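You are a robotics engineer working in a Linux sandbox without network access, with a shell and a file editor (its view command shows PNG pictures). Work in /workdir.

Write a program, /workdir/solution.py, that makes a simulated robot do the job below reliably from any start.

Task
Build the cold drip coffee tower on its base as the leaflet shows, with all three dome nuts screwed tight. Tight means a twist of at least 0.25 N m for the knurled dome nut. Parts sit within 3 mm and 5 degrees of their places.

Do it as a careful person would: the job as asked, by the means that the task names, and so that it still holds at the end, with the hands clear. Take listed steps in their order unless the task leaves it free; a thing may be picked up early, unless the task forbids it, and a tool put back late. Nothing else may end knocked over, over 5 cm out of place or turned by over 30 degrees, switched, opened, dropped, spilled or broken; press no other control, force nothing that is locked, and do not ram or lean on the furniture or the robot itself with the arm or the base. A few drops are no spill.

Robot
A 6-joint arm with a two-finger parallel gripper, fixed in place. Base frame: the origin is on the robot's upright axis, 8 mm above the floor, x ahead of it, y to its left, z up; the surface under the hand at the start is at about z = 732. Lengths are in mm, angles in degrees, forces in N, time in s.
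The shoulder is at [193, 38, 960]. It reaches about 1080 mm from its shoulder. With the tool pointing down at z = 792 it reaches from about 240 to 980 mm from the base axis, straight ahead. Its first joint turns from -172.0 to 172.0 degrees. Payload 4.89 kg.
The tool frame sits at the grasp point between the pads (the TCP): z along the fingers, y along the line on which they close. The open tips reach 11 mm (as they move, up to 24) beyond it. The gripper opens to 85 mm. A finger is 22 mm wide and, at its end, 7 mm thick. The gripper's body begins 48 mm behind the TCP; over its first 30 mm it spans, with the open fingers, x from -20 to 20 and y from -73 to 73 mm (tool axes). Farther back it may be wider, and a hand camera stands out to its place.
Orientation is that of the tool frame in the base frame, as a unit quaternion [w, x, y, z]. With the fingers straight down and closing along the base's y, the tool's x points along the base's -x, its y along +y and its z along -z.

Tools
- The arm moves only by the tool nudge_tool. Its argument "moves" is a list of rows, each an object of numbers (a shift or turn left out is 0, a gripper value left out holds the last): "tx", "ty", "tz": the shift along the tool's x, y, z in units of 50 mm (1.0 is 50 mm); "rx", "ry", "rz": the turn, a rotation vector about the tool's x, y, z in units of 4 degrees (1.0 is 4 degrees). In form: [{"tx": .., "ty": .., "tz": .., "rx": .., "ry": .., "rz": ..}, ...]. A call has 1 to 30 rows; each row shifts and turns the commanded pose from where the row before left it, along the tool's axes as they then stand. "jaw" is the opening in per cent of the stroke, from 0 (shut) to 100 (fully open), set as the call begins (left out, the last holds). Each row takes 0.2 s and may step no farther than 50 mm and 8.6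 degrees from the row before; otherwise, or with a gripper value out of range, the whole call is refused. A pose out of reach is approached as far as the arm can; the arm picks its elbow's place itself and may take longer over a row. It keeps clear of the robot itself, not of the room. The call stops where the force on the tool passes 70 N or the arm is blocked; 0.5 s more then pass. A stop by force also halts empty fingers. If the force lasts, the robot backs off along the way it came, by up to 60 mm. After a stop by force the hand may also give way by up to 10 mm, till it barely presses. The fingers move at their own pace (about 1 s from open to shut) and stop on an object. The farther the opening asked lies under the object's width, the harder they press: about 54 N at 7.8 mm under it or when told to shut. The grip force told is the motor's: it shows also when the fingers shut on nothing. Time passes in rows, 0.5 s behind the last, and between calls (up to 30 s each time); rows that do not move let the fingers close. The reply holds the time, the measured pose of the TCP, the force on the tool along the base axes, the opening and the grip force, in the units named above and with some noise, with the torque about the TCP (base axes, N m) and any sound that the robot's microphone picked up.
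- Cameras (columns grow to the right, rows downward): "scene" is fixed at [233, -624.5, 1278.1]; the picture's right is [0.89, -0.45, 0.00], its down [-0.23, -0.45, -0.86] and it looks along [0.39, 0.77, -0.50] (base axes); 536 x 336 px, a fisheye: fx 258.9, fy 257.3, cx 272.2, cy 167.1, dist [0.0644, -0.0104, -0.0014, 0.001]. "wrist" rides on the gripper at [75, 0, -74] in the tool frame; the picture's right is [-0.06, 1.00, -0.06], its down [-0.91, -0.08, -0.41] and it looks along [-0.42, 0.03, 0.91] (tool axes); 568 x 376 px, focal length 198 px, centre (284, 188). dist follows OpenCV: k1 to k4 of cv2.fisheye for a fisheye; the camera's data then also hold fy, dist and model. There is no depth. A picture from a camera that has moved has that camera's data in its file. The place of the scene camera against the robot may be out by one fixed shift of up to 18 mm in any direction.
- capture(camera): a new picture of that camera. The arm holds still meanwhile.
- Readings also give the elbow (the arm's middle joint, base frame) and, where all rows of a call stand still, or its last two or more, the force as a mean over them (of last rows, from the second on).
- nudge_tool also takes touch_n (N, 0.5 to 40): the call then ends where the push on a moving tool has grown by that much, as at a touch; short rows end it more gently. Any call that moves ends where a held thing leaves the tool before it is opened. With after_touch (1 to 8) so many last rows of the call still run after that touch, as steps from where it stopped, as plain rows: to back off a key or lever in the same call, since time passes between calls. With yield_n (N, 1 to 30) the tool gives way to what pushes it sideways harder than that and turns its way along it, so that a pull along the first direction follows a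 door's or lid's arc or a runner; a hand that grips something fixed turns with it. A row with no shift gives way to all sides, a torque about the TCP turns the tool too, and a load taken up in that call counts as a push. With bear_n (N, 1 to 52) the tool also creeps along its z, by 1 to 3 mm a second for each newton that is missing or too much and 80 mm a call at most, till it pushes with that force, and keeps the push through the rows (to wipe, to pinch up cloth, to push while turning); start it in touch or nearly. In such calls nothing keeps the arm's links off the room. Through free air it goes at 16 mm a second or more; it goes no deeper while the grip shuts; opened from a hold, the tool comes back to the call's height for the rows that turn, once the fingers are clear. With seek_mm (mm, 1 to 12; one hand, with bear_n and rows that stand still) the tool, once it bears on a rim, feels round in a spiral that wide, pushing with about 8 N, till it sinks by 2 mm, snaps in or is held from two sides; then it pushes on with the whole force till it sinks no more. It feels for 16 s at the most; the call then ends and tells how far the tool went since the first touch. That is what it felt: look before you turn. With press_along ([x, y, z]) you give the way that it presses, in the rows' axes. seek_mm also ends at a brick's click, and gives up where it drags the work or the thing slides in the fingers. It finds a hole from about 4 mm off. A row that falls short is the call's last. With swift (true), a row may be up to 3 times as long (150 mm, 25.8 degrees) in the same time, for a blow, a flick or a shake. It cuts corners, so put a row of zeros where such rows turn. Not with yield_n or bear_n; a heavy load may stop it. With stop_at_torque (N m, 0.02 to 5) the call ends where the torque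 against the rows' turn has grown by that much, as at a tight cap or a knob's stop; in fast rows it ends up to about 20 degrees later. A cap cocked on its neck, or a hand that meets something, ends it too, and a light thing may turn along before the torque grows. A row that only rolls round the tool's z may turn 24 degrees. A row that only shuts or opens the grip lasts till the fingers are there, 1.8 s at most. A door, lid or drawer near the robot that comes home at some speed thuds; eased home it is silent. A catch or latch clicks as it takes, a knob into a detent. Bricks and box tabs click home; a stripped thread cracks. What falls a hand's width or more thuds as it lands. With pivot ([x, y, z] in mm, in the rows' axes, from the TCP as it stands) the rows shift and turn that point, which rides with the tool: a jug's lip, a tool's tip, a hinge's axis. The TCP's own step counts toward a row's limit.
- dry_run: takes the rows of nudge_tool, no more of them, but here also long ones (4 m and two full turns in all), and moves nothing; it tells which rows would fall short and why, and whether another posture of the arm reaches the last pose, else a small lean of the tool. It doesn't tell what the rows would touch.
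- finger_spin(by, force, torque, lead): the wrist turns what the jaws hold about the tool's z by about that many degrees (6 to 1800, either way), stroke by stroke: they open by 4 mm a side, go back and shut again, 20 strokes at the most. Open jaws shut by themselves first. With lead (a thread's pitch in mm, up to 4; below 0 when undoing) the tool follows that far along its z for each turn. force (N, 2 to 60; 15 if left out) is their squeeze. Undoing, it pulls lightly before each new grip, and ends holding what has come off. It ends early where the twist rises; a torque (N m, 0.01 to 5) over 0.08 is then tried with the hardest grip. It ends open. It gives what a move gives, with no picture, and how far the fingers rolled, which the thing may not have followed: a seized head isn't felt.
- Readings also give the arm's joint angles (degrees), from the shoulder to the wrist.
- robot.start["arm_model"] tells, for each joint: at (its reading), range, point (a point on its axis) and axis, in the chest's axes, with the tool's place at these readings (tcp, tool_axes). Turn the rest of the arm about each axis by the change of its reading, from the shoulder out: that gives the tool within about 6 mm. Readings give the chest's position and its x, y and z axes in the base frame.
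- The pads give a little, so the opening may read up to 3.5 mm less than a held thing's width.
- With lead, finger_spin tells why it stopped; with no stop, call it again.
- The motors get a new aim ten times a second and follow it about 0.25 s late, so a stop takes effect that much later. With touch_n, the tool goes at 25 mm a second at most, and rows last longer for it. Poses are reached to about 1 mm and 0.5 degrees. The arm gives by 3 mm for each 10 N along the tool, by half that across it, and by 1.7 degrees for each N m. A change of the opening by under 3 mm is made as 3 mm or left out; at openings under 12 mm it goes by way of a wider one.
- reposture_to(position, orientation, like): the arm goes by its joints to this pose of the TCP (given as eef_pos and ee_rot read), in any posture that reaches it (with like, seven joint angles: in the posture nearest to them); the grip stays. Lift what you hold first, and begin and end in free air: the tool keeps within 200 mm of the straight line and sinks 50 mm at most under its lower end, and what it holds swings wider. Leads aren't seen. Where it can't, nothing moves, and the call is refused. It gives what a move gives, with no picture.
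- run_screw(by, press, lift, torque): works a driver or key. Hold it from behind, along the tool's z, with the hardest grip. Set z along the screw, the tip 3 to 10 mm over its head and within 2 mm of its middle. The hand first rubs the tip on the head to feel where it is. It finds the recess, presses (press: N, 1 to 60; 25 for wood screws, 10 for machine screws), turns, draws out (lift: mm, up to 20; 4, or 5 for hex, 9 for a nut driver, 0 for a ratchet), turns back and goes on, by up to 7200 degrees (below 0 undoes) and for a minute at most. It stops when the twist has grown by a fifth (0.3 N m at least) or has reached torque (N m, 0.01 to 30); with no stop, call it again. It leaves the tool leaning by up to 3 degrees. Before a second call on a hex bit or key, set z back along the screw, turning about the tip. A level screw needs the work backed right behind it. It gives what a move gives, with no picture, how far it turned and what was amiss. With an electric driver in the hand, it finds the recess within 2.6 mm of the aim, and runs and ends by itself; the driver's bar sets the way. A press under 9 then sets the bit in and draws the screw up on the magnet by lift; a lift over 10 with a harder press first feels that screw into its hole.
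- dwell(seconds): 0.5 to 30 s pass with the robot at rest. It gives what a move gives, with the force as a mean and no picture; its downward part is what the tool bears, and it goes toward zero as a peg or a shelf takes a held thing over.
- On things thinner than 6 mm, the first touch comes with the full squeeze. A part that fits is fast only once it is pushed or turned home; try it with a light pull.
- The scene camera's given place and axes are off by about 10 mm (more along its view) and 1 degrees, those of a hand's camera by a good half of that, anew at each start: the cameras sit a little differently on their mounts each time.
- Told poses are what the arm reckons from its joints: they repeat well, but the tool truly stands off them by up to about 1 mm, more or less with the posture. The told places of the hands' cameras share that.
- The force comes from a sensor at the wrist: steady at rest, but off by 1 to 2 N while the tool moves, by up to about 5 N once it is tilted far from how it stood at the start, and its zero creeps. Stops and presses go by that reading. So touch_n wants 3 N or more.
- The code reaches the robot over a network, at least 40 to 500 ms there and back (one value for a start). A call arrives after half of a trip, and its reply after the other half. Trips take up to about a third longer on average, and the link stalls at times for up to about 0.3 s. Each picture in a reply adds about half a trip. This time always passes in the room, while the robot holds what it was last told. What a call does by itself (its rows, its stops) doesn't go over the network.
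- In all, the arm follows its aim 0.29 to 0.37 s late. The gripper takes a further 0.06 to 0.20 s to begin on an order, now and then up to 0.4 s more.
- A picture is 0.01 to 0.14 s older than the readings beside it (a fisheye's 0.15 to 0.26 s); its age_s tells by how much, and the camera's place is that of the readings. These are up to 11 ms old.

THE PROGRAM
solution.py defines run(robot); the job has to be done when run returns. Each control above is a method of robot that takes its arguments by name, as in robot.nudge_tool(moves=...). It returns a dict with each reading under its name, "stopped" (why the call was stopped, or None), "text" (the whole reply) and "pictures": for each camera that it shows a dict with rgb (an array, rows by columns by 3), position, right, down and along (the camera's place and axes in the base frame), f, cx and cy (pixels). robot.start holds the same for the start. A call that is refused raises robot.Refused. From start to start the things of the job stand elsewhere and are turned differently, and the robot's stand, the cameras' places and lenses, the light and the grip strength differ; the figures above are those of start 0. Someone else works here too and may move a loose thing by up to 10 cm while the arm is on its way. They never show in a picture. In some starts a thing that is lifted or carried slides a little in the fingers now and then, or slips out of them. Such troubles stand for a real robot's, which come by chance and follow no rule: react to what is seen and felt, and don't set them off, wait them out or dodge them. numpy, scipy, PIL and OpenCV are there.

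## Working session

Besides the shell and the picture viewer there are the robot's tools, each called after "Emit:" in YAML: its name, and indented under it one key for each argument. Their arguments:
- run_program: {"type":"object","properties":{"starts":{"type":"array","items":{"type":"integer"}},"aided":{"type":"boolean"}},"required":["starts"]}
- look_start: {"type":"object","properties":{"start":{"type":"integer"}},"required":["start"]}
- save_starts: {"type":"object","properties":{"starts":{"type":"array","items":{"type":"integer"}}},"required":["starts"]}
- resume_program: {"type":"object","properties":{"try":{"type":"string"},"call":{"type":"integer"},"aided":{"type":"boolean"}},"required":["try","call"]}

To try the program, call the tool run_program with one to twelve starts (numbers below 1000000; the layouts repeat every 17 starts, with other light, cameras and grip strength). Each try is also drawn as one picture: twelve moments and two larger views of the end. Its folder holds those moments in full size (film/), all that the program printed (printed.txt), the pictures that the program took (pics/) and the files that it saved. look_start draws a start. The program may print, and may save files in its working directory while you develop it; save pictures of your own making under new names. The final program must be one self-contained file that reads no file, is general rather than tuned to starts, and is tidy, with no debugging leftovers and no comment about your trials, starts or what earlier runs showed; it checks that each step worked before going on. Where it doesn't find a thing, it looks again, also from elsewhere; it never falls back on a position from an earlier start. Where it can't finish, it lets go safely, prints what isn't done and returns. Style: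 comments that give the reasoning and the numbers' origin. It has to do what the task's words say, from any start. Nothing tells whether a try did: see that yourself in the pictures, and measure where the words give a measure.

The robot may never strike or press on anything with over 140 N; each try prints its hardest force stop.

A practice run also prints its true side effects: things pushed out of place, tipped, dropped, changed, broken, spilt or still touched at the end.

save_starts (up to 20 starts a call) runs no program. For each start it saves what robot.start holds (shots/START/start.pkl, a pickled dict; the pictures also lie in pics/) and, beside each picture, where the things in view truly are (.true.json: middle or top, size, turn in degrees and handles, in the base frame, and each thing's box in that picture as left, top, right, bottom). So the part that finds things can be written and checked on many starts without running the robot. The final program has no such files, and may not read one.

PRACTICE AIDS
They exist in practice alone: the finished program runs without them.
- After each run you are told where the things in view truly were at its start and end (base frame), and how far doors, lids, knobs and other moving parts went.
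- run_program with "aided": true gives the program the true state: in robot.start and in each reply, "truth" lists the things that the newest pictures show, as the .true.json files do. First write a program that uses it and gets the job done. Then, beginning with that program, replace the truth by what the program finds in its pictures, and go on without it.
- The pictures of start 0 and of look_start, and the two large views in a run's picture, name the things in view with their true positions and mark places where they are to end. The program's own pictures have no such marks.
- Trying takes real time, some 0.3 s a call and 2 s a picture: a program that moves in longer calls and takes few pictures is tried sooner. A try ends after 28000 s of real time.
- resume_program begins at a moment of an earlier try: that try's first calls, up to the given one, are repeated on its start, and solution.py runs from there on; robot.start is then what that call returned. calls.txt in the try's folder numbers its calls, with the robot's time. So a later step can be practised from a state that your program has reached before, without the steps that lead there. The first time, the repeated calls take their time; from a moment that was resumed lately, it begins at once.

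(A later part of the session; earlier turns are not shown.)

```bash
cd /workdir && cat src/d_job.py
```

```text
# --------------------------------------------------------------------------
# Telling the parts from the neighbouring kits' look-alikes
# --------------------------------------------------------------------------

# Bounds on logarithms of: brightness against the bench; red/green and green/blue
# against the grey base plate; and the spread of the brightness round the part.
WALNUT = [(-1.3, -0.15), (0.1, 0.5), (0.05, 0.6), (0, 0.2)]
BRASS = [(-0.9, 0.5), (0.02, 0.4), (0.28, 3), (0, 0.3)]
DOMED_BRASS = [(-1.8, -0.3), (0.1, 0.5), (0.55, 3), (0.17, 1)]
PALE = [(-0.45, 0.9), (-0.07, 0.06), (-0.1, 0.2), (0, 0.22)]
CLEAR = [(-0.35, 0.12), (-0.08, 0.06), (0, 0.28), (0, 0.13)]
# The circle (r, z) on each part where its material shows from above.
MATERIALS = {FLASK: (12, 30, CLEAR), SHELF: (29, 12, WALNUT), CYLINDER: (24.5, 38, BRASS),
             FILTER: (11, 6, PALE), SPREADER: (17, 9, PALE), PILLAR: (8, 60, WALNUT),
             NUT: (7, 19, DOMED_BRASS), VESSEL: (16, 17, BRASS), LID: (19, 11.3, WALNUT)}
# The share of a part's edges that has to show: from afar, from close by, and on the tower.
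# Each lies about midway between what the part gives and what its look-alike or its empty place
# gives: a dome nut has 0.6 to 0.9, for instance, a plain thumb nut 0.4 and a bare rod 0.2.
LEAST_MATCH = {FLASK: (0.3, 0.26, 0.35), SHELF: (0.42, 0.42, 0.35), CYLINDER: (0.33, 0.38, 0.42),
               FILTER: (0.42, 0.42, 0.3), SPREADER: (0.42, 0.42, 0.43), PILLAR: (0.42, 0.5, 0.35),
               NUT: (0.42, 0.5, 0.38), VESSEL: (0.2, 0.33, 0.33), LID: (0.42, 0.5, 0.48)}


def tones(body, views, r, z):
    """Log colours round a circle on a body: views by points by channels."""
    found = []
    for view in views:
        pixels = view.pixels(body.outward(r * level(np.arange(0, 360, 20.0)) + z * UP))
        if view.shows(pixels).all():
            found.append(cv2.remap(view.rgb, pixels[None].astype(np.float32), None,
                                   cv2.INTER_LINEAR)[0])
    return np.log(np.array(found, float) + 8)


def plainly_seen(body, score, on_tower=False):
    """Whether that match, in two close views, proves a part. A fallen one shows a quarter less."""
    return score > LEAST_MATCH[body.shape][1 + on_tower] * (0.75 if body.lean > 45 else 1)


def best_views(views, place, count):
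    showing = [v for v in views if v.shows(v.pixels(place))]
    return sorted(showing, key=lambda v: np.linalg.norm(v.eye - place))[:count]


# --------------------------------------------------------------------------
# Grips and seats
# --------------------------------------------------------------------------

# Where the pads take each part, the better way first: its width there, how low they may reach
# and where that band ends. They reach as low as the tower allows, as parts may slide.
# The shelf's ring is 13.4 mm thick, but the flat inner pad meets the hollow with its edges,
# which makes 16.3 mm; the shelf's second band is an eye.
BANDS = {FLASK: [(56, 22, 40), (37, 55, 66)], SHELF: [(16.3, 1.5, 12), (24, 1.5, 12)],
         CYLINDER: [(44, 40, 56)], FILTER: [(7, 56, 72)], SPREADER: [(47, 2, 18)],
         PILLAR: [(22, 28, 60)], NUT: [(24.4, 2, 15)], VESSEL: [(58, 42, 75)],
         LID: [(18, 13, 28)]}

# How a part can come to rest after a fall: the lean of its axis, its width between the pads,
# and how far from its foot they take it, so that they miss the bench as it is stood up again.
FALLEN = {FLASK: [(90, 56, 25), (180, 56, 25)], SHELF: [],
          CYLINDER: [(81, 54, 35.5), (106, 54, 35.5), (180, 54, 35.5)], FILTER: [(102, 7, 26)],
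          SPREADER: [(90, 47, 17.5), (180, 47, 9)], PILLAR: [(90, 22, 30)], NUT: [(90, 24.4, 17.5)],
          VESSEL: [(90, 58, 35), (180, 58, 35)], LID: [(140, 60, 7.5), (180, 60, 7.5)]}

# Heights over the bench for each step of the leaflet: where the part's foot first meets the
# tower, and where it comes to rest.
SEATS = [(20, 14), (ROD_TOP, 105.7), (117.7, 84), (140, 87), (160, 134),
         *[(ROD_TOP, 117.7)] * 3, (ROD_TOP, 177.7), *[(ROD_TOP, 189.7)] * 3, (189.7, 175.7),
         (250.7, 244.4)]
# How far the fingers may lean; a negative tilt has the camera on the upper side.
TILTS = (0, 2, 4, 6, 8, 11, 14, 18, 22, 26, 30, 35, 40, 45, -15, -22, -30, -38, -45, -52, -60)
PITCH = 1.25  # the rods are M8
SLEEVE = (18, 60, 85)  # the band on a rod's thick foot, where leaning pads miss the shelf
TIGHT = 0.33  # N m: the 0.25 asked for, and four times the scatter of a reading


class Grip:
    """A hold on a part: the tool's pose, and the width between the pads."""

    def __init__(self, body, band, heading, tilt, spot=(0, 0, 0), skew=0):
        self.width, lowest, highest = np.array(band) * body.scale
        self.heading, self.tilt, self.skew, self.tool = heading, tilt, skew, hand(heading, tilt)
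        # A leaning pad, 22 mm wide, reaches lowest with one corner. The middle of its level
        # chord, a little higher up, goes on the spot, so that shutting does not shift the part.
        slope, height = np.tan(np.radians(abs(tilt) + 1e-6)), min(highest - lowest, 11)
        ahead = min(height / slope, 22 * np.hypot(1, slope) - height * slope)
        way = -1 if tilt < 0 else 1
        corner = body.outward(spot) + lowest * UP - way * level(heading) * (ahead - height * slope) / 2
        self.tcp = corner - 11 * way * self.tool[:, 0] - tip_reach(self.width) * self.tool[:, 2]

    @property
    def pose(self):
        return self.tcp, self.tool


def carried(body, start, end):
    """Where a held body is after the tool has gone from one pose to another."""
    rotation = end[1] @ start[1].T
    return Body(body.shape, end[0] + rotation @ (body.place - start[0]), rotation @ body.axes,
                body.scale)


def carried_pose(pose, old, new):
    """A pose that goes along with a body."""
    rotation = new.axes @ old.axes.T
    return new.place + rotation @ (pose[0] - old.place), rotation @ pose[1]


def pitching_pose(body, pose, goal):
    """The tool's pose that makes a body, now held at pose, that goal, with the pads still level."""
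    if body.shape.round:
        across = body.axes.T @ pose[1][:, 1]
        body = body.moved(by=wrap(bearing_of(across) - 90, 180) * body.axes[:, 2])
    return carried_pose(pose, body, goal)


def setting_pose(body, pose, goal, heading):
    """The tool's pose that stands a body, now held at pose, at goal, near that heading."""
    swing = np.cross(body.axes[:, 2], UP)
    rotation = turn(unit(swing) * body.lean)
    spin = wrap(heading - heading_of(rotation @ pose[1]))
    if not body.shape.round:
        spin += wrap(bearing_of(goal.axes[:, 0]) - bearing_of(rotation @ body.axes[:, 0]) - spin, 120)
    rotation = turn(spin * UP) @ rotation
    return goal.place + rotation @ (pose[0] - body.place), rotation @ pose[1]


def raised(pose, height):
    return pose[0] + height * UP, pose[1]


def lowest_point(pose, opening):
    return pose[0][2] + (hand_points(round(opening)) @ pose[1][2]).min()


# --------------------------------------------------------------------------
# The job
# --------------------------------------------------------------------------

class Job:
    BENCH = 740  # the task gives 732, and the robot's stand differs by about 1 cm

    def __init__(self, robot):
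        self.arm = Arm(robot)
        self.base = self.rods = self.first_base = None
        self.built, self.loose = [], []
        self.strangers = np.zeros((0, 4))  # posts over whatever else stands on the bench
        self.held = None  # the body in the fingers, and the tool's pose at which it is so
        self.vacated = None  # where that body stood
        self.first_blots, self.first_found = None, []  # the bench as it was before the work began
        self.rejected = []  # what was taken for a part, but did not bear a close look
        self.bad_grips = []  # (width, tilt) of those with which the present step failed
        self.blocked = []  # the tool's poses that the present step could not get to
        self.grip_rate = 5.5  # N for each mm of squeeze; the data sheet's, till it is measured
        self.doubts = []
        self.bench_tone = self.grey_tone = None

    # ---- keeping clear ----

    def posts(self, but=None):
        bodies = [b for b in [self.base] + self.built + self.loose if b is not None and b is not but]
        if self.vacated and not self.held and not but:
            bodies.append(self.goal()[0].moved(12 * UP))  # what has left the fingers may be there
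        return np.vstack([self.strangers] + [b.posts() for b in bodies])

    def clearance(self, pose, opening, posts):
        """Room round the hand; that round the arm counts less, as no force stop guards it."""
        tcp, tool = pose
        return min(gap(tcp + hand_points(round(opening)) @ tool.T, 0, posts),
                   0.7 * gap(self.arm.links(tcp, tool), Arm.LINK_RADIUS, posts))

    def in_hand(self, pose=None):
        return carried(*self.held, pose or self.arm.pose)

    def route(self, start, end, opening):
        """Rows from pose to pose: direct if that is short and clear, else up, over and down."""
        arm, posts = self.arm, self.posts()

        def room(pose):
            least = self.clearance(pose, opening, posts)
            if self.held:
                least = min(least, gap(self.in_hand(pose).outward(self.held[0].shape.points), 0, posts))
            return least

        enough = min(20, room(start) - 1, room(end) - 1)
        spare = min(6, arm.spare(*start), arm.spare(*end))
        ways = [[]] if apart(start[0], end[0]) < 60 else []
        top = max(start[0][2], end[0][2])
        for aside, rise in itertools.product((0, 90, -90), (0, 50, 110, 180, 250)):
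            ways.append([(np.r_[p[:2], top + rise] + aside * level(arm.bearing(p) + 90) * (p[2] < top), r)
                         for p, r in (start, end)])
            if aside:
                ways[-1] = [raised(start, 30)] + ways[-1] + [raised(end, 30)]
        best = (-np.inf, None)
        for way in ways:
            corners, rows = [start] + way + [end], []
            for a, b in zip(corners, corners[1:]):
                if np.linalg.norm(a[0] - b[0]) > 0.01 or not way or not np.allclose(a[1], b[1]):
                    rows += [arm.drawn_in(*pose, spare) for pose in arm.line(a, b, 30)]
            least = np.inf
            for before, pose in zip([start] + rows, rows):
                # Away from its ends, where it runs fast, a way has to leave more room.
                far = min(np.linalg.norm(pose[0] - start[0]), np.linalg.norm(pose[0] - end[0])) > 110
                halfway = arm.between(before, pose, [0.5])[0]
                least = min(least, min(room(pose), room(halfway)) - (20 if far else enough))
                if least < best[0]:
                    break
            if least >= 0:
                return rows
            if least > best[0]:
                best = (least, rows)
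        if best[0] < 3 - max(enough, 8):
            raise Setback("no clear way")
        return best[1]

    def travel(self, pose):
        stopped = self.arm.follow(self.route(self.arm.aim, pose, self.arm.opening))
        if stopped:
            raise Setback("stopped on the way: " + stopped)

    # ---- finding things ----

    def lookout(self, pose):
        """The pose, raised till the hand is well clear of everything."""
        posts = self.posts()
        for rise in range(0, 300, 10):
            higher = self.arm.drawn_in(*raised(pose, rise))
            if self.clearance(higher, self.arm.opening, posts) > 18:
                break
        return higher

    def view_from(self, tcp, tool):
        self.travel(self.lookout((tcp, tool)))
        return self.arm.look()

    def over_bench(self, bearing, distance, height, twist=0):
        """A picture from high enough to pass over the leaflets, which stand 260 mm tall."""
        place = self.arm.shoulder + distance * level(bearing)
        return self.view_from(np.r_[place[:2], self.BENCH + height], hand(bearing + twist))

    def spot_base(self, views):
        """Where the base's plate and ring show best, each view on its own, and how well."""
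        total = 0
        for view in views:
            chart = Chart([view], self.arm.shoulder, 1200, 4.0)
            score = np.max([chart.rings(np.array([[0, 0, 80 * k, self.BENCH + 10]]))
                            + 0.5 * chart.rings(np.array([[0, 0, 31 * k, self.BENCH + 18]]))
                            for k in (0.9, 0.95, 1, 1.05, 1.1)], 0)
            # Before calibration the views disagree by about 10 mm.
            spread = cv2.dilate(np.maximum(score, 0) ** 2, np.ones((5, 5)))
            total = total + cv2.GaussianBlur(spread, (0, 0), 1.5)
        return np.r_[chart.peaks(total, 1, 60)[0], self.BENCH], total.max()

    def bench_views(self, centre, spread=1.0):
        """Two rows of pictures over the kit. The twists move the fingers' blind spots about."""
        return [self.over_bench(self.arm.bearing(centre) + spread * side, 640 + spread * out, 300, twist)
                for side, out, twist in ((-32, -140, 0), (-16, -140, 25), (0, -140, -25),
                                         (16, -140, 25), (32, -140, 0), (30, 140, -20),
                                         (15, 140, 20), (-15, 140, -20), (-30, 140, 20))]

    def base_views(self, centre):
        """Pictures from all round the base: large turns and tilts show the mount's error."""
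        views = []
        for side, tilt in ((-130, 0), (-70, 0), (-50, 30), (0, 30), (50, 30), (0, 0), (70, 0), (130, 0)):
            heading = self.arm.bearing(centre) + side
            views.append(self.view_from(centre + 290 * UP - 3 * tilt * level(heading), hand(heading, tilt)))
        return views

    def measure_base(self, views, centre):
        chart, trials = Chart(views, centre, 115, 1.5), []
        for z, k in itertools.product(self.BENCH + np.arange(-32, 33, 4), np.arange(0.86, 1.15, 0.02)):
            score = chart.rings(np.array([[0, 0, 80 * k, z + 8], [0, 0, 29 * k, z + 20],
                                          [0, 0, 33 * k, z + 20]]))
            trials.append((score.max(), k, *chart.peaks(score, 1, 10)[0], z))
        _, scale, *place = max(trials)
        base = max((Body(BASE, place, turn(a * UP), scale) for a in range(0, 120, 2)),
                   key=lambda b: match(b, views)[0])
        return fit(base, views, (5, 5, 5, 0, 0, 5, 0.05), widths=(4, 3, 2, 2, 1.5, 1, 1))

    def find_base(self):
        """Searches the bench for the base and calibrates the camera; returns the views."""
        views = []
        for bearings in ((25, -5, -35, -65), (-95, -50, -20, 10, 55, 85)):
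            views += [self.over_bench(bearing, 620, 390) for bearing in bearings]
            centre, score = self.spot_base(views)
            if score < 0.6:  # the base scores 1 to 2, other round things under 0.5
                continue
            views += self.bench_views(centre) + self.base_views(centre)
            if min(len(room_spots(views, calibrate=True)) for _ in range(2)) < 20:
< truncated lines 292-332 >
...4)
                                  & ~shape.rims[:, :2].any(1)]
        rims[:, 3] = bench + 3 * np.round(rims[:, 3] / 3)  # so that shapes share their fields
        rings = chart.rings(rims)
        # The flask is all glass: its edges alone match no better than clutter does by chance.
        haze = 0.6 * chart.haze(bench + 20) if shape is FLASK else 0 * rings
        for x, y in chart.peaks(rings + haze, 24, 12):
            body = Body(shape, (x, y, bench), np.eye(3), scale)
            near = best_views(chart.views, body.middle, 8)
            if len(near) < 2:
                continue
            if not shape.round:
                body = max((body.moved(by=a * UP) for a in range(0, 120, 2)),
                           key=lambda b: match(b, near[:3])[0])
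            body = slide(body, near, 3, 1)[0]
            merit = self.merit(body, chart.views) + haze[chart.index(body.place)]
            found.append((merit - self.distrust(body), body))
        return [body for merit, body in sorted(found, key=lambda f: -f[0]) if merit > LEAST_MATCH[shape][0]]

    def distrust(self, body):
        return 0.12 * sum(b.shape is body.shape and apart(b.place, body.place) < 8 for b in self.rejected)

    def find_parts(self, views, wanted):
        """Adds to the loose parts those of the wanted shapes that are missing there."""
        chart = Chart(views, self.first_base.place, 560, 2.0)
        # The plainest parts claim their places first, the faint glass last.
        for shape in (SHELF, PILLAR, LID, FILTER, SPREADER, CYLINDER, NUT, VESSEL, FLASK):
            missing = wanted.count(shape) - sum(b.shape is shape for b in self.loose)
            guesses = self.standing(shape, chart) if missing > 0 else []
            for _ in range(missing):
                guesses = [body for body in guesses if self.has_room(body)]
                self.loose += (self.seek_lost(shape, chart, guesses) if self.first_found else guesses)[:1]
        self.find_strangers(views)
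        if not self.first_found:
            self.first_found = list(self.loose)
            self.first_blots = chart.blots(self.base.place[2] + 10) * chart.clear_of([self.base] + self.loose, 25)

    def forget_gone(self, parts, views):
        """Forgets those loose parts whose places the views show bare, and returns them. A part
        that is still there matches 0.3 or more, the bare bench about 0.1."""
        gone = []
        for body in parts:
            near, others = best_views(views, body.middle, 4), [b for b in self.near(body.place) if b is not body]
            if any(v.edges_of(body, others)[2] > 0.5 for v in near) and slide(body, near, 2, 1, others)[1] < 0.2:
                gone.append(body)
        self.loose = [body for body in self.loose if body not in gone]
        return gone

    def seek_lost(self, shape, chart, guesses):
        """Looks closely at the best guesses, and at the blots that are new on the bench, for a part
        that has fallen or has been moved; returns what it finds, the likeliest first."""
        found, new = [], chart.blots(self.base.place[2] + 10) - cv2.dilate(self.first_blots, np.ones((7, 7)))
        new = chart.blurred(np.maximum(new, 0) * chart.clear_of([self.base] + self.loose, 10), shape.radius / 2)
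        for spot in [body.place[:2] for body in guesses[:2]] + list(chart.peaks(new - 0.15, 4, 30)):
            in_range = 350 < apart(spot, self.arm.shoulder) < 1090 and apart(spot, self.first_base.place) < 480
            if in_range and all(score < 0.65 for score, _ in found):
                novelty = new[chart.index(spot)]
                found += [(score + 0.3 * novelty - self.distrust(body), body)
                          for score, body in self.identify(shape, spot) if body.lean < 45 or novelty > 0.15]
        return [body for _, body in sorted(found, key=lambda f: -f[0])]

    def identify(self, shape, spot):
        """Looks closely for a part near a spot, whichever way up it lies: [(match, body)] or []."""
        spot, found = np.r_[spot, self.base.place[2]], []
        rests = [[resting(shape, spot, self.base.scale, lean, bearing)
                  for bearing in (range(0, 360 if lean % 180 else 1, 6) if shape.round else range(0, 120, 2))]
                 for lean in [0] + [rest[0] for rest in FALLEN[shape]]]
        tallest = max((bodies[0] for bodies in rests), key=lambda body: body.top)
        # The camera looks at the spot from either side of the way to the tower, not across it.
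        side = wrap(bearing_of(self.base.place - spot) - self.arm.bearing(spot))
        side = np.copysign(40 + min(abs(side), 110) * (apart(spot, self.base.place) < 200), side)
        views, others = self.close_views(tallest, self.arm.bearing(spot) + side, 15), self.near(spot)
        span = min(max(shape.radius, shape.height / 2), 40) + 6
        for bodies in rests:
            trials = sorted((slide(body, views, span, 1.2, others) for body in bodies), key=lambda t: -t[1])
            for body, _ in trials[:6]:
                body = fit(body, views, (2, 2, 0.5, 0, 0, 4 * (len(bodies) > 1), 0), others)
                # Of the many ways to lie, one fits a single view by chance, so both have to tell.
                groups = [views] if body.lean < 45 else [[view] for view in views]
                found.append((np.mean([match(body, group, others=others)[0] for group in groups]), body))
        score, body = max(found, key=lambda f: f[0] - 0.06 * (f[1].lean > 45))
        return [(score, body)] if plainly_seen(body, score) and self.has_room(body) else []

    def near(self, place):
        return [b for b in [self.base] + self.built + self.loose if apart(b.place, place) < 200]

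    def has_room(self, body):
        return apart(body.middle, self.base.place) > BASE.radius * body.scale + 6 and all(
            apart(body.middle, b.middle) > min(b.shape.radius, 36) + 8 for b in self.loose)

    def find_strangers(self, views):
        """Posts over all spots that stand above the bench and belong to no part of the kit."""
        spots = np.vstack([room_spots(views), self.strangers[:, [0, 1, 3]]])
        spots = spots[(spots[:, 2] > self.base.place[2] + 10) & (spots[:, 2] < self.base.place[2] + 265)]
        for body in [self.base] + self.loose:
            extent = body.shape.radius if body.lean < 45 else max(body.shape.radius, body.shape.height / 2)
            spots = spots[np.hypot(*(spots - body.middle).T[:2]) > extent * body.scale + 25]
        cells = {tuple(spot[:2] // 25): spot for spot in spots[np.argsort(spots[:, 2])]}
        self.strangers = np.array([(x, y, 10, z) for x, y, z in cells.values()]).reshape(-1, 4)

    def built_on(self, base):
        return [carried(b, (self.base.place, self.base.axes), (base.place, base.axes))
                for b in self.built]

    def recheck_base(self, views, span=0, pivot=None):
        """Follows the base, which stands loose, to where these views show it, if they do: up to
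        span away, and turned about its middle or about the rod at pivot."""
        newest = [self.in_hand() if self.held else self.goal()[0]]  # it may hide some of the tower

        def showing(base):
            tower = [base] + self.built_on(base)
            return np.mean([match(b, views, others=[o for o in tower + newest if o is not b])[0]
                            for b in tower if not b.shape.round])

        # Each fit starts level on the bench. It may leave it a little, to take out the arm's own
        # error in the posture that it works in.
        bench, k = self.first_base.place[2], self.base.scale
        starts = [Body(BASE, (*self.base.place[:2], bench), turn(bearing_of(self.base.axes[:, 0]) * UP), k)]
        if span:
            chart = Chart(views, self.base.place, span + 90, 1.5)
            plate = chart.rings(np.array([[0, 0, 80 * k, bench + z * k] for z in (0, 10.5)]))
            for place in chart.peaks(plate, 2, 8):
                shift = np.r_[place - self.base.place[:2], 0]
                starts.append(max((starts[0].moved(shift, a * UP) for a in range(-60, 60, 2)), key=showing))
        fits = [fit(start, views, (2, 2, 0.3, 0.1, 0.1, 1, 0), self.built_on(start) + newest,
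                    about=start.outward(150 * UP), widths=(3, 2, 1.5, 1, 1)) for start in starts]
        base = max(fits, key=showing)
        if showing(base) < 0.36:  # a true fit gives 0.42 or more, one that is 3 mm off 0.3
            return False
        if pivot is not None:
            base = min((base.moved(by=a * base.axes[:, 2]) for a in (0, 120, 240)),
                       key=lambda b: apart(b.outward(self.base.inward(pivot)), pivot))
        self.base, self.built = base, self.built_on(base)
        return True

    # ---- planning ----

    def rods_without(self, shape):
        """The places, in the base's frame, of the rods that bear no such part yet."""
        return self.rods[LEAFLET_ORDER[:len(self.built)].count(shape):]

    def goal(self):
        """The next part at its place on the tower, and how far above that it meets the tower."""
        step = len(self.built)
        shape, (entry, seat) = LEAFLET_ORDER[step], SEATS[step]
        place = self.base.outward(seat * UP)
        if shape in (PILLAR, NUT):
            place = self.base.outward(self.rods_without(shape)[0] + seat * UP)
        elif shape not in (FLASK, SHELF):
            bearer = {CYLINDER: 1, FILTER: 2, SPREADER: 2, VESSEL: 8, LID: 12}[shape]
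            place[:2] = self.built[bearer].place[:2]
        axes = turn(bearing_of(self.base.axes[:, 0]) * UP)
        return Body(shape, place, axes, self.base.scale), (entry - seat) * self.base.scale

    def grips(self, body, way, tilt):
        band = BANDS[body.shape][way]
        if body.lean > 45:
            _, width, z = min(FALLEN[body.shape], key=lambda rest: abs(rest[0] - body.lean))
            return [Grip(body, (width, -7, 7), bearing_of(body.axes[:, 1]) + side, tilt, z * UP)
                    for side in range(-90, 270, 180 if body.lean < 170 else 15)]
        if body.shape.round:
            return [Grip(body, band, self.arm.bearing(body.place) + side, tilt)
                    for side in range(-165, 166, 5)]
        # The shelf is taken by its ring between two arms, or by an eye along its arm; at more
        # than 22 degrees askew, a pad would meet an arm.
        grips = []
        for spoke, skew, side in itertools.product(SPOKES, (0, -8, 8, -15, 15, -22, 22), (0, 180)):
            heading = bearing_of(body.axes @ spoke) + skew + side + (0 if way else 90)
            spot = ROD_CIRCLE * spoke if way else -27.9 * turn(skew * UP) @ spoke
            grips.append(Grip(body, band, heading, tilt, spot, skew))
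        return grips

    def grip_cost(self, pose, opening, lift, posts):
        """Smaller for a pose with more room and less twist; infinite if it can't be had."""
        arm, bench, lowest = self.arm, self.base.place[2], lowest_point(pose, opening)
        tilt = np.degrees(np.arccos(np.clip(-pose[1][2, 2], -1, 1)))
        if lowest < bench or tilt > 73:
            return np.inf
        spare = min(arm.spare(*pose), arm.spare(*raised(pose, lift)))
        if spare < 2 or not arm.wrist_allows(*pose) or arm.links(*pose)[:, 2].min() < bench + 70:
            return np.inf
        room = self.clearance(pose, opening, posts[posts[:, 3] > lowest - 0.2])
        if room < 1.5:
            return np.inf
        return (60 / min(room, 15) + 45 / min(spare, 20) + abs(arm.roll(*pose) - 8) / 60
                + max(tilt - 45, 0) / 3)

    def takes(self, body, way, tilt, posts):
        """The grips of one kind that can be had, with their costs, the best first."""
        takes = []
        for grip in self.grips(body, way, tilt):
            cost = self.grip_cost(grip.pose, grip.width + 16, 50, posts) + (grip.skew / 15) ** 4
            if cost < np.inf:
                sight = np.linspace(grip.tcp + grip.tool @ CAMERA, body.middle, 12)
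                cost += 5 * sum((tool[:, 1] @ grip.tool[:, 1]) ** 4
                                for tcp, tool in self.blocked if apart(tcp, grip.tcp) < 20)
                takes.append((cost + 2 * (gap(sight, 0, posts) < 6), grip))
        return sorted(takes, key=lambda take: take[0])

    def plan(self, body, goals, lift):
        """The best grip that serves both to take the body and to set it down as one of the
        goals: (cost, grip, the hand's heading there)."""
        posts, best = self.posts(but=body), (np.inf, None, None)
        for way, tilt in itertools.product(range(len(BANDS[body.shape])), TILTS):
            # Leaning pads meet the shelf's ring with their corners, and it rolls between them.
            handicap = 8 * way + abs(tilt) / (1.4 if body.shape is SHELF and not way else 5)
            handicap += 10 * sum(abs(width - BANDS[body.shape][way][0] * body.scale) + abs(bad - tilt) / 10 < 1
                                 for width, bad in self.bad_grips)
            if handicap + 13 > best[0]:
                continue
            takes = self.takes(body, way, tilt, posts)[:1 if body.shape.round and body.lean < 45 else 8]
            for (cost, grip), goal in itertools.product(takes, goals):
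                pose = pitching_pose(body, grip.pose, goal)
                cost += self.grip_cost(pose, grip.width + 8, lift, posts) + handicap
                if cost < best[0]:
                    best = (cost, grip, heading_of(pose[1]))
        return best

    def handy(self, body, base, loose):
        """Whether the hand gets well at a part, with the tower there and these parts about."""
        bodies = [base] + self.built_on(base) + [b for b in loose if b is not body]
        posts = np.vstack([self.strangers] + [b.posts() for b in bodies])
        return any(cost < 20 for tilt in TILTS for way in range(len(BANDS[body.shape]))
                   for cost, _ in self.takes(body, way, tilt, posts))

    def free_places(self, body, lean, clear_of=()):
        """The body at that lean, turned every way, wherever the bench surely has room for it:
        where it is, and where a part about as large has been taken from. These places lie well
        away from the given bodies and stay handy, also if the last of those is the towed base."""
        shape, posts, goals = body.shape, self.posts(but=body), []
        base = [b for b in [self.base, *clear_of] if b.shape is BASE][-1]
        for old in [body] + [b for b in self.first_found if b.shape.radius > shape.radius - 6]:
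            spot = np.r_[old.middle[:2], base.place[2]]
            if (all(apart(spot, b.place) > b.shape.radius + shape.radius + 40 for b in clear_of)
                    and self.handy(resting(shape, spot, body.scale), base, set(self.loose) - {body})):
                goals += [resting(shape, spot, body.scale, lean, a) for a in range(0, 360, 15)]
        return [g for g in goals if gap(g.posts()[:, :3] * [1, 1, 0], g.posts()[:, 2], posts) > 15]
```

```bash
cd /workdir && cat src/a_shapes.py src/z_dev.py; cat off.py; cat lg.sh; ls runs | tail -20
```

```text
"""Builds the cold drip coffee tower in the order of its leaflet.

Everything is found with the wrist camera, whose mount is first calibrated from
the pictures themselves. The kit's parts are turned shapes of known proportions,
so their rims and outlines are fitted to the edges in the pictures: on the bench,
in the fingers and on the tower. Lengths are in mm, angles in degrees.
"""
import functools
import itertools

import cv2
import numpy as np
from scipy.optimize import least_squares
from scipy.spatial.transform import Rotation

UP = np.array([0.0, 0.0, 1.0])


def unit(v):
    return v / (np.linalg.norm(v, axis=-1, keepdims=True) + 1e-12)


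def turn(vector):
    """Rotation matrix of a rotation vector."""
    return Rotation.from_rotvec(vector, degrees=True).as_matrix()


def turn_vector(matrix):
    return Rotation.from_matrix(matrix).as_rotvec(degrees=True)


def level(bearing):
    """Level unit vector(s) at a bearing from the x axis."""
    a = np.radians(bearing)
    return np.stack([np.cos(a), np.sin(a), 0 * a], -1)


def bearing_of(v):
    return np.degrees(np.arctan2(v[1], v[0]))


def wrap(angle, period=360):
    return (angle + period / 2) % period - period / 2


def apart(a, b):
    """Distance as seen from above."""
    return float(np.hypot(a[0] - b[0], a[1] - b[1]))


# --------------------------------------------------------------------------
# The kit. Sizes are triangulated from close pictures and hold for a base plate
# 160 mm across; the whole kit is scaled by what the plate measures.
# --------------------------------------------------------------------------

ROD_CIRCLE = 66.0
ROD_TOP = 203.5
SPOKES = level(np.array([0.0, 120.0, 240.0]))


def hidden(points, eye, tubes):
    """Which points lie behind upright tubes (x, y, inner r, outer r, z0, z1)."""
    way = unit(eye - points)
    start = (points + 0.7 * way)[:, None]
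    x, y, inner, outer, z0, z1 = tubes.T
    rise = np.where(np.abs(way[:, 2:]) < 1e-6, 1e-6, way[:, 2:])
    ta, tb = (z0 + 0.2 - start[..., 2]) / rise, (z1 - 0.2 - start[..., 2]) / rise
    t0, t1 = np.maximum(np.minimum(ta, tb), 0), np.maximum(ta, tb)
    t1 = np.minimum(t1, np.linalg.norm(eye - points, axis=1)[:, None])
    dx, dy = start[..., 0] - x, start[..., 1] - y
    wx, wy = way[:, :1], way[:, 1:2]
    nearest = np.clip(-(dx * wx + dy * wy) / (wx ** 2 + wy ** 2 + 1e-12), t0, t1)
    r0, r1, least = (np.hypot(dx + t * wx, dy + t * wy) for t in (t0, t1, nearest))
    return ((t1 > t0) & (least < outer - 0.2) & (np.maximum(r0, r1) > inner + 0.2)).any(1)


class Shape:
    """A part about its own upright axis, with z = 0 at its foot.

    hub describes what lies round that axis, spoke what lies round each of the
    three rod places. Each has rims (r, z); walls (r, z0, z1) and balls (r, z)
    whose outline shows; and tubes (inner r, outer r, z0, z1), opaque or of glass.
    """

    def __init__(self, name, height, radius, hub, spoke=None, arm_edges=()):
        self.name, self.height, self.radius = name, height, radius
        self.round = spoke is None
        groups = [(np.zeros(3), hub)]
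        if spoke:
            groups += [(ROD_CIRCLE * s, spoke) for s in SPOKES]

        def gather(key, width):
            rows = [(*at[:2], *row) for at, group in groups for row in group.get(key, ())]
            return np.array(rows, float).reshape(-1, width + 2)

        self.rims, self.walls = gather("rims", 2), gather("walls", 3)
        self.balls, self.tubes = gather("balls", 2), gather("tubes", 4)
        self.bulk = np.vstack([self.tubes, gather("glass", 4)])
        points, tangents = [], []
        for x, y, r, z in self.rims:
            out = level(np.linspace(0, 360, int(np.clip(2.5 * r, 16, 72)), endpoint=False))
            points.append([x, y, z] + r * out)
            tangents.append(np.cross(UP, out))
        for along, (start, end, side, z) in itertools.product(SPOKES, arm_edges):
            run = np.linspace(start, end, 7)[:, None] * along
            points.append(run + side * np.cross(UP, along) + z * UP)
            tangents.append(np.tile(along, (7, 1)))
        self.points, self.tangents = np.vstack(points), np.vstack(tangents)

    def outline(self, eye):
        """Points and tangents of the edges that such an eye sees."""
        points, tangents = [self.points], [self.tangents]
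        for x, y, r, z0, z1 in self.walls:
            distance = apart(eye, (x, y))
            if distance > 1.3 * r:
                heights = np.arange(z0 + 1.5, z1, 3.0)[:, None] * UP
                for side in np.degrees(np.arccos(r / distance)) * np.array([-1, 1]):
                    out = level(bearing_of(eye - [x, y, 0]) + side)
                    points.append([x, y, 0] + r * out + heights)
                    tangents.append(np.tile(UP, (len(heights), 1)))
        for x, y, r, z in self.balls:
            sight = unit(eye - [x, y, z])
            out = turn(np.arange(0, 360, 10.0)[:, None] * sight) @ unit(np.cross(sight, UP))
            points.append([x, y, z] + r * out)
            tangents.append(np.cross(sight, out))
        points, tangents = np.vstack(points), np.vstack(tangents)
        seen = ~hidden(points, eye, self.tubes)
        return points[seen], tangents[seen]


BASE = Shape(
    "base", ROD_TOP, 80,
    dict(rims=[(80, 0), (80, 10.5), (29, 20), (33, 20)],
         tubes=[(0, 80, 0, 12), (29, 33, 12, 20)]),
    dict(rims=[(8.9, 105), (2.7, ROD_TOP)], walls=[(9, 12, 105), (4, 105, 202)],
         tubes=[(0, 9, 12, 105), (0, 4, 105, ROD_TOP)]))
FLASK = Shape(
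    "flask", 66, 28,
    dict(rims=[(28, 3), (25, 3), (28, 40), (25, 40), (18.5, 54), (15.5, 54), (18.5, 66),
               (15.5, 66)],
         walls=[(28, 0, 40), (18.5, 54, 66)], glass=[(25, 28, 0, 46), (15.5, 18.5, 46, 66)]))
SHELF = Shape(
    "shelf", 12, 78,
    dict(rims=[(22.6, 11.2), (22.6, 1), (36, 12), (36, 0)], tubes=[(22.6, 36, 0, 12)]),
    dict(rims=[(4.9, 11), (12, 12), (12, 0)], walls=[(12, 0, 12)], tubes=[(5.7, 12, 0, 12)]),
    arm_edges=[(38, 55, -8, 12), (38, 55, 8, 12)])
CYLINDER = Shape(
    "coffee cylinder", 56, 27,
    dict(rims=[(22, 3), (27, 33), (27, 38), (21.9, 38), (22, 56), (19, 56)],
         walls=[(22, 0, 33), (22, 38, 56)], tubes=[(22, 27, 33, 38)], glass=[(19, 22, 0, 56)]))
FILTER = Shape(
    "ceramic filter", 74, 18,
    dict(rims=[(18, 0), (18, 6), (2, 74)], walls=[(18, 0, 6), (3.5, 6, 71)],
         tubes=[(0, 18, 0, 6), (0, 3.5, 6, 74)]))
SPREADER = Shape(
    "drip spreader", 18, 23.5,
    dict(rims=[(15, 0), (18.4, 0), (4.2, 6), (23.4, 6), (23.4, 18), (20.4, 18), (20.4, 9), (4.2, 9)],
         walls=[(23.4, 6, 18)],
         tubes=[(15, 18.4, 0, 6), (4.2, 23.4, 6, 9), (20.4, 23.4, 9, 18)]))
PILLAR = Shape(
    "pillar", 60, 11,
    dict(rims=[(11, 0), (11, 60), (4.8, 59), (4.8, 1)], walls=[(11, 0, 60)],
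         tubes=[(5.7, 11, 0, 60), (0, 10, 2, 58)]))
NUT = Shape(
    "dome nut", 22.5, 12.3,
    dict(rims=[(4.2, 0), (12.3, 0), (12.1, 15), (10, 15)], walls=[(12.2, 0, 15)],
         balls=[(10.4, 12.1)], tubes=[(0, 12.3, 0, 15), (0, 7.5, 15, 19), (0, 1, 19, 22.5)]))
VESSEL = Shape(
    "water vessel", 75, 29,
    dict(rims=[(22, 0), (29, 12), (29, 17), (26, 17), (29, 75), (26, 75)],
         walls=[(22, 0, 12), (29, 12, 75)],
         tubes=[(0, 22, 0, 12), (0, 29, 12, 17)], glass=[(26, 29, 17, 75)]))
LID = Shape(
    "lid", 28, 30,
    dict(rims=[(25.4, 0), (30, 6), (30, 9), (28.2, 11.3), (7.7, 11.3), (9, 26), (7, 28)],
         walls=[(8.4, 15, 22)], tubes=[(0, 25.4, 0, 6), (0, 30, 6, 9), (0, 28, 9, 11.3),
                                       (0, 7.7, 11.3, 28)]))

LEAFLET_ORDER = [FLASK, SHELF, CYLINDER, FILTER, SPREADER, PILLAR, PILLAR, PILLAR, SHELF,
                 NUT, NUT, NUT, VESSEL, LID]


class Body:
    """A shape at a place (its foot), with its axes and scale."""

    def __init__(self, shape, place, axes, scale):
        self.shape, self.scale = shape, scale
        self.place, self.axes = np.array(place, float), np.array(axes, float)

    def outward(self, points):
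        return self.place + self.scale * np.asarray(points, float) @ self.axes.T

    def inward(self, points):
        return (points - self.place) @ self.axes / self.scale

    @property
    def middle(self):
        return self.outward(UP * self.shape.height / 2)

    @property
    def top(self):
        return self.posts()[:, 3].max()

    @property
    def lean(self):
        return np.degrees(np.arccos(np.clip(self.axes[2, 2], -1, 1)))

    def moved(self, shift=(0, 0, 0), by=(0, 0, 0), grow=0.0, about=None):
        about, rotation = self.place if about is None else about, turn(by)
        return Body(self.shape, about + rotation @ (self.place - about) + shift,
                    rotation @ self.axes, self.scale + grow)

    def posts(self):
        """Upright cylinders (x, y, radius, top) that cover the body."""
        rows, slant = [], np.sin(np.radians(self.lean))
        for x, y, _, r, z0, z1 in self.shape.bulk:
            for z in np.linspace(z1, z0, (self.lean > 5) + 1 + int((z1 - z0) * slant / 8)):
                at = self.outward([x, y, z])
                rows.append((at[0], at[1], r * self.scale, at[2] + r * self.scale * slant))
        return np.array(rows)


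def resting(shape, place, scale, lean=0, bearing=0):
    """A body on the bench with its middle over place, its top leaning towards a bearing."""
    axes = turn(bearing * UP) @ turn([0, lean, 0])
    lowest = (shape.bulk[:, 4:] * axes[2, 2] + shape.bulk[:, 3:4] * axes[2, 0]).min()
    foot = -axes[:, 2] * [1, 1, 0] * shape.height / 2 - lowest * UP
    return Body(shape, place + scale * foot, axes, scale)


# ======================= development wrapper =======================
import pickle, time, traceback, base64, zlib
np.set_printoptions(suppress=True, linewidth=220, precision=2)
_SH = {s.name: s for s in LEAFLET_ORDER + [BASE]}
_TN = {FLASK: 'drip flask', SHELF: 'tower shelf', CYLINDER: 'coffee cylinder', FILTER: 'ceramic filter', SPREADER: 'drip spreader',
       PILLAR: 'tower pillar', NUT: 'knurled dome nut', VESSEL: 'water vessel', LID: 'tower lid', BASE: 'tower base'}
class _D: calls = 0; pics = []; lines = []; job = None; truth = None; clock = 0; marks = {}; depth = 0
def _log(*a):
    _D.lines.append('[c%d p%d t%.0f] ' % (_D.calls, len(_D.pics) - 1, _D.clock) + ' '.join(str(x) for x in a))
def _pack(x):
    if isinstance(x, Body): return ('BODY', x.shape.name, x.place.tolist(), x.axes.tolist(), float(x.scale))
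    if isinstance(x, np.ndarray): return ('ARR', x.tolist(), x.shape)
    if isinstance(x, (list, tuple)): return type(x)(_pack(y) for y in x)
    if isinstance(x, np.generic): return x.item()
    return x if isinstance(x, (int, float, str, bool, type(None))) else None
def _unpack(x):
    if isinstance(x, tuple) and x and isinstance(x[0], str):
        if x[0] == 'BODY': return Body(_SH[x[1]], *x[2:])
        if x[0] == 'ARR': return np.array(x[1]).reshape(x[2])
    if isinstance(x, (list, tuple)): return type(x)(_unpack(y) for y in x)
    return x
def _state():
    j = _D.job
    d = {k: _pack(v) for k, v in vars(j).items() if k not in ('arm', 'first_blots')}
    d['mount'] = _pack(j.arm.mount.error)
    return d
def _true(b):
    best = None
    for o in _D.truth or []:
        if o['name'] == _TN[b.shape] and 'centre' in o:
            c = np.r_[o['centre'][:2], o['foot_top_z'][0]]
            if b.shape is SHELF: c = c - 16.5 * b.scale * level(o['yaw'] + 90.)
            if best is None or np.linalg.norm(c - b.place) < np.linalg.norm(best[0] - b.place): best = (c, o)
    return '' if best is None else ' err%s tilt%s' % ((b.place - best[0]).round(1), best[1].get('tilt'))
def _show(x):
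    if isinstance(x, Body): return '%s@%s lean%.1f%s%s' % (x.shape.name, x.place.round(2), x.lean, '' if x.shape.round else ' yaw%.2f' % bearing_of(x.axes[:, 0]), _true(x))
    if isinstance(x, Grip): return 'grip(h%.0f t%.0f w%.1f)' % (heading_of(x.tool), x.tilt, x.width)
    if isinstance(x, View): return 'view'
    if isinstance(x, np.ndarray) and x.shape == (3, 3): return 'R(h%.0f t%.0f)' % (heading_of(x), np.degrees(np.arccos(np.clip(-x[2, 2], -1, 1))))
    if isinstance(x, (list, tuple)): return '(' + ', '.join(_show(y) for y in x) + ')' if len(x) < 5 else '(%d)' % len(x)
    if isinstance(x, (float, np.floating)): return '%.2f' % x
    return str(x)
class _Robot:
    def __init__(s, r): s.r = r; s.start = r.start; s.Refused = r.Refused
    def __getattr__(s, name):
        f = getattr(s.r, name)
        def call(**kw):
            _D.calls += 1
            r = f(**kw)
            _D.clock = r.get('clock', _D.clock)
            if name == 'capture':
                a = _D.job.arm; p = dict(r['pictures'][kw['camera']]); _D.truth = r.get('truth')
                p.update(rgb=None, tcp=a.tcp.copy(), R=a.tool.copy(), opening=a.opening, truth=r.get('truth'), call=_D.calls, state=_state())
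                _D.pics.append(p)
            else:
                o = {k: (len(v) if k == 'moves' else np.round(np.asarray(v, float), 2)) for k, v in kw.items()}
                _log('    .', name, ' '.join('%s=%s' % kv for kv in o.items()), '->', r.get('eef_pos'), 'F', r.get('force'), 'T', r.get('wrist_torque'), 'o', r.get('opening'), r.get('gripper_force'), (r.get('stopped') or '')[:110],
                     {k: v for k, v in r.items() if not k.startswith('stopped') and k not in ('stopped', 'text', 'clock', 'eef_pos', 'ee_rot', 'force', 'wrist_torque', 'opening', 'gripper_force', 'joint angles', 'elbow', 'chest position', 'chest axes', 'pictures', 'truth', 'mean force', "joints allow a turn about the tool's z of")} or '',
                     repr(r['text'][:600]) if name not in ('nudge_tool', 'dwell') or 'seek_mm' in kw else '')
            return r
        return call
def _trace(name, after=None, args=True):
    if not hasattr(Job, name): return
    f = getattr(Job, name)
    def g(self, *a, **k):
        if name in ('add_part', 'screw_down', 'tighten', 'put'):
            _D.marks[_D.calls] = _state(); _log('MARK', name, _D.calls, 'built', len(self.built))
        try:
            r = f(self, *a, **k)
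        except Setback as e:
            _log('!!', name, 'Setback:', e); raise
        _log(name, _show(list(a)) if args else '', '=>', _show(r), after(self, a, r) if after else '')
        return r
    setattr(Job, name, g)
#TRACES
_init = Job.__init__
_RESUME = None
def _init2(self, robot):
    _init(self, robot); _D.job = self
    if _RESUME:
        d = pickle.loads(base64.b64decode(_RESUME))
        self.arm.mount.error = _unpack(d.pop('mount')); self.arm.mount.known = True
        for k, v in d.items(): setattr(self, k, _unpack(v))
        self.first_blots = np.zeros((561, 561), np.float32)
Job.__init__ = _init2
_run = run
#EXTRA
def run(robot):
    t = time.time(); c = time.process_time()
    try:
        _run(_Robot(robot))
    except Exception:
        print(traceback.format_exc()[-200:]); _log(traceback.format_exc())
    open('log.txt', 'w').write('\n'.join(_D.lines) + '\n')
    for p in _D.pics: p['rgb'] = None
    pickle.dump(_D.pics, open('meta.pkl', 'wb')); pickle.dump(_D.marks, open('marks.pkl', 'wb'))
    print('built', len(_D.job.built), 'calls', _D.calls, 'pics', len(_D.pics), 'clock %.0f cpu %.0f MB %d' % (_D.clock, time.process_time() - c, __import__('resource').getrusage(0).ru_maxrss // 1024))
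import pickle,glob,time,sys,os
import numpy as np
np.set_printoptions(suppress=True,linewidth=200,precision=2)
open('/workdir/tmp/core.py','w').write(''.join(open(f).read() for f in sorted(glob.glob('/workdir/src/[a-y]_*.py'))));exec(compile(open('/workdir/tmp/core.py').read(),'/workdir/tmp/core.py','exec'))
from mont import mont
NAMES={'drip flask':FLASK,'tower shelf':SHELF,'coffee cylinder':CYLINDER,'ceramic filter':FILTER,'drip spreader':SPREADER,'tower pillar':PILLAR,'knurled dome nut':NUT,'water vessel':VESSEL,'tower lid':LID,'tower base':BASE}
def loadviews(d,error=None):
    v=pickle.load(open(d+'/views.pkl','rb'));m=Mount()
    if error is not None: m.error=error;m.known=True
    return [View(p,m,p['tcp'],p['R'],p['opening']) for p in v if 'fy' not in p],v
def draw(view,bodies,K=3,crop=None,others=()):
    im=cv2.resize(view.rgb,None,fx=K,fy=K,interpolation=cv2.INTER_CUBIC)
    for b in bodies:
        for u in view.pixels(view.edges_of(b,others)[0]): cv2.circle(im,tuple(((u+.5)*K).astype(int)),0 if K<3 else 1,(0,255,0),-1)
    c,_=cv2.findContours(cv2.resize(view.free.astype(np.uint8),None,fx=K,fy=K,interpolation=0),cv2.RETR_LIST,cv2.CHAIN_APPROX_NONE);cv2.drawContours(im,c,-1,(255,0,0))
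    if crop:
        u=np.clip((view.pixels(bodies[0].middle)*K).astype(int),crop*K,np.array(im.shape[1::-1])-crop*K);im=im[u[1]-crop*K:u[1]+crop*K,u[0]-crop*K:u[0]+crop*K]
    return im
from PIL import Image
_SH={s.name:s for s in LEAFLET_ORDER+[BASE]}
def unpack(x):
    if isinstance(x, tuple) and x and isinstance(x[0], str):
        if x[0] == 'BODY': return Body(_SH[x[1]], *x[2:])
        if x[0] == 'ARR': return np.array(x[1]).reshape(x[2])
    if isinstance(x, (list, tuple)): return type(x)(unpack(y) for y in x)
    return x
class Fake:
    start=pickle.load(open('/workdir/shots/0/start.pkl','rb'))
class Run:
    def __init__(s,name):
        s.d=sorted(glob.glob('/workdir/runs/'+name+'*'),key=len)[0];s.meta=pickle.load(open(s.d+'/meta.pkl','rb'))
        s.mount=Mount();s.mount.error=unpack(s.meta[-1]['state']['mount']);s.mount.known=True
    def view(s,i):
        p=dict(s.meta[i]);p['rgb']=np.array(Image.open(sorted(glob.glob(s.d+'/pics/*_wrist.png'),key=lambda f:(len(f),f))[-len(s.meta):][i]).convert('RGB'))
        return View(p,s.mount,p['tcp'],p['R'],p['opening'])
    def job(s,i):
        j=Job(Fake());j.arm.mount=s.mount;p=s.meta[i]
        for k,v in p['state'].items():
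            if k!='mount': setattr(j,k,unpack(v))
        j.arm.tcp,j.arm.tool,j.arm.opening=p['tcp'],p['R'],p['opening']
        return j
    def truth(s,i,name=''):
        return [o for o in s.meta[i]['truth'] or [] if name in o['name']]
#!/bin/bash
# lg.sh RUN FROMCALL TOCALL [width]
awk -v a=$2 -v b=$3 '{c=substr($1,3)+0} /^\[c/{on=(c>=a&&c<=b)} on' /workdir/runs/$1/log.txt | sed 's/nudge_tool //; s/    \. //; s/=> None//; s/stop_at_torque/sat/; s/swift=0.0//; s/stopped in row \([0-9]*\): the torque.*/TORQ \1/; s/stopped in row \([0-9]*\): the force on the tool changed.*/TOUCH \1/; s/  */ /g; s/, / /g' | cut -c1-${4:-170}
033_start66
033_start67
033_start68
033_start69
033_start70
033_start71
033_start72
034_start73
034_start74
034_start75
034_start76
034_start77
034_start78
034_start79
034_start80
034_start81
034_start82
034_start83
035_start73
036_start73
```

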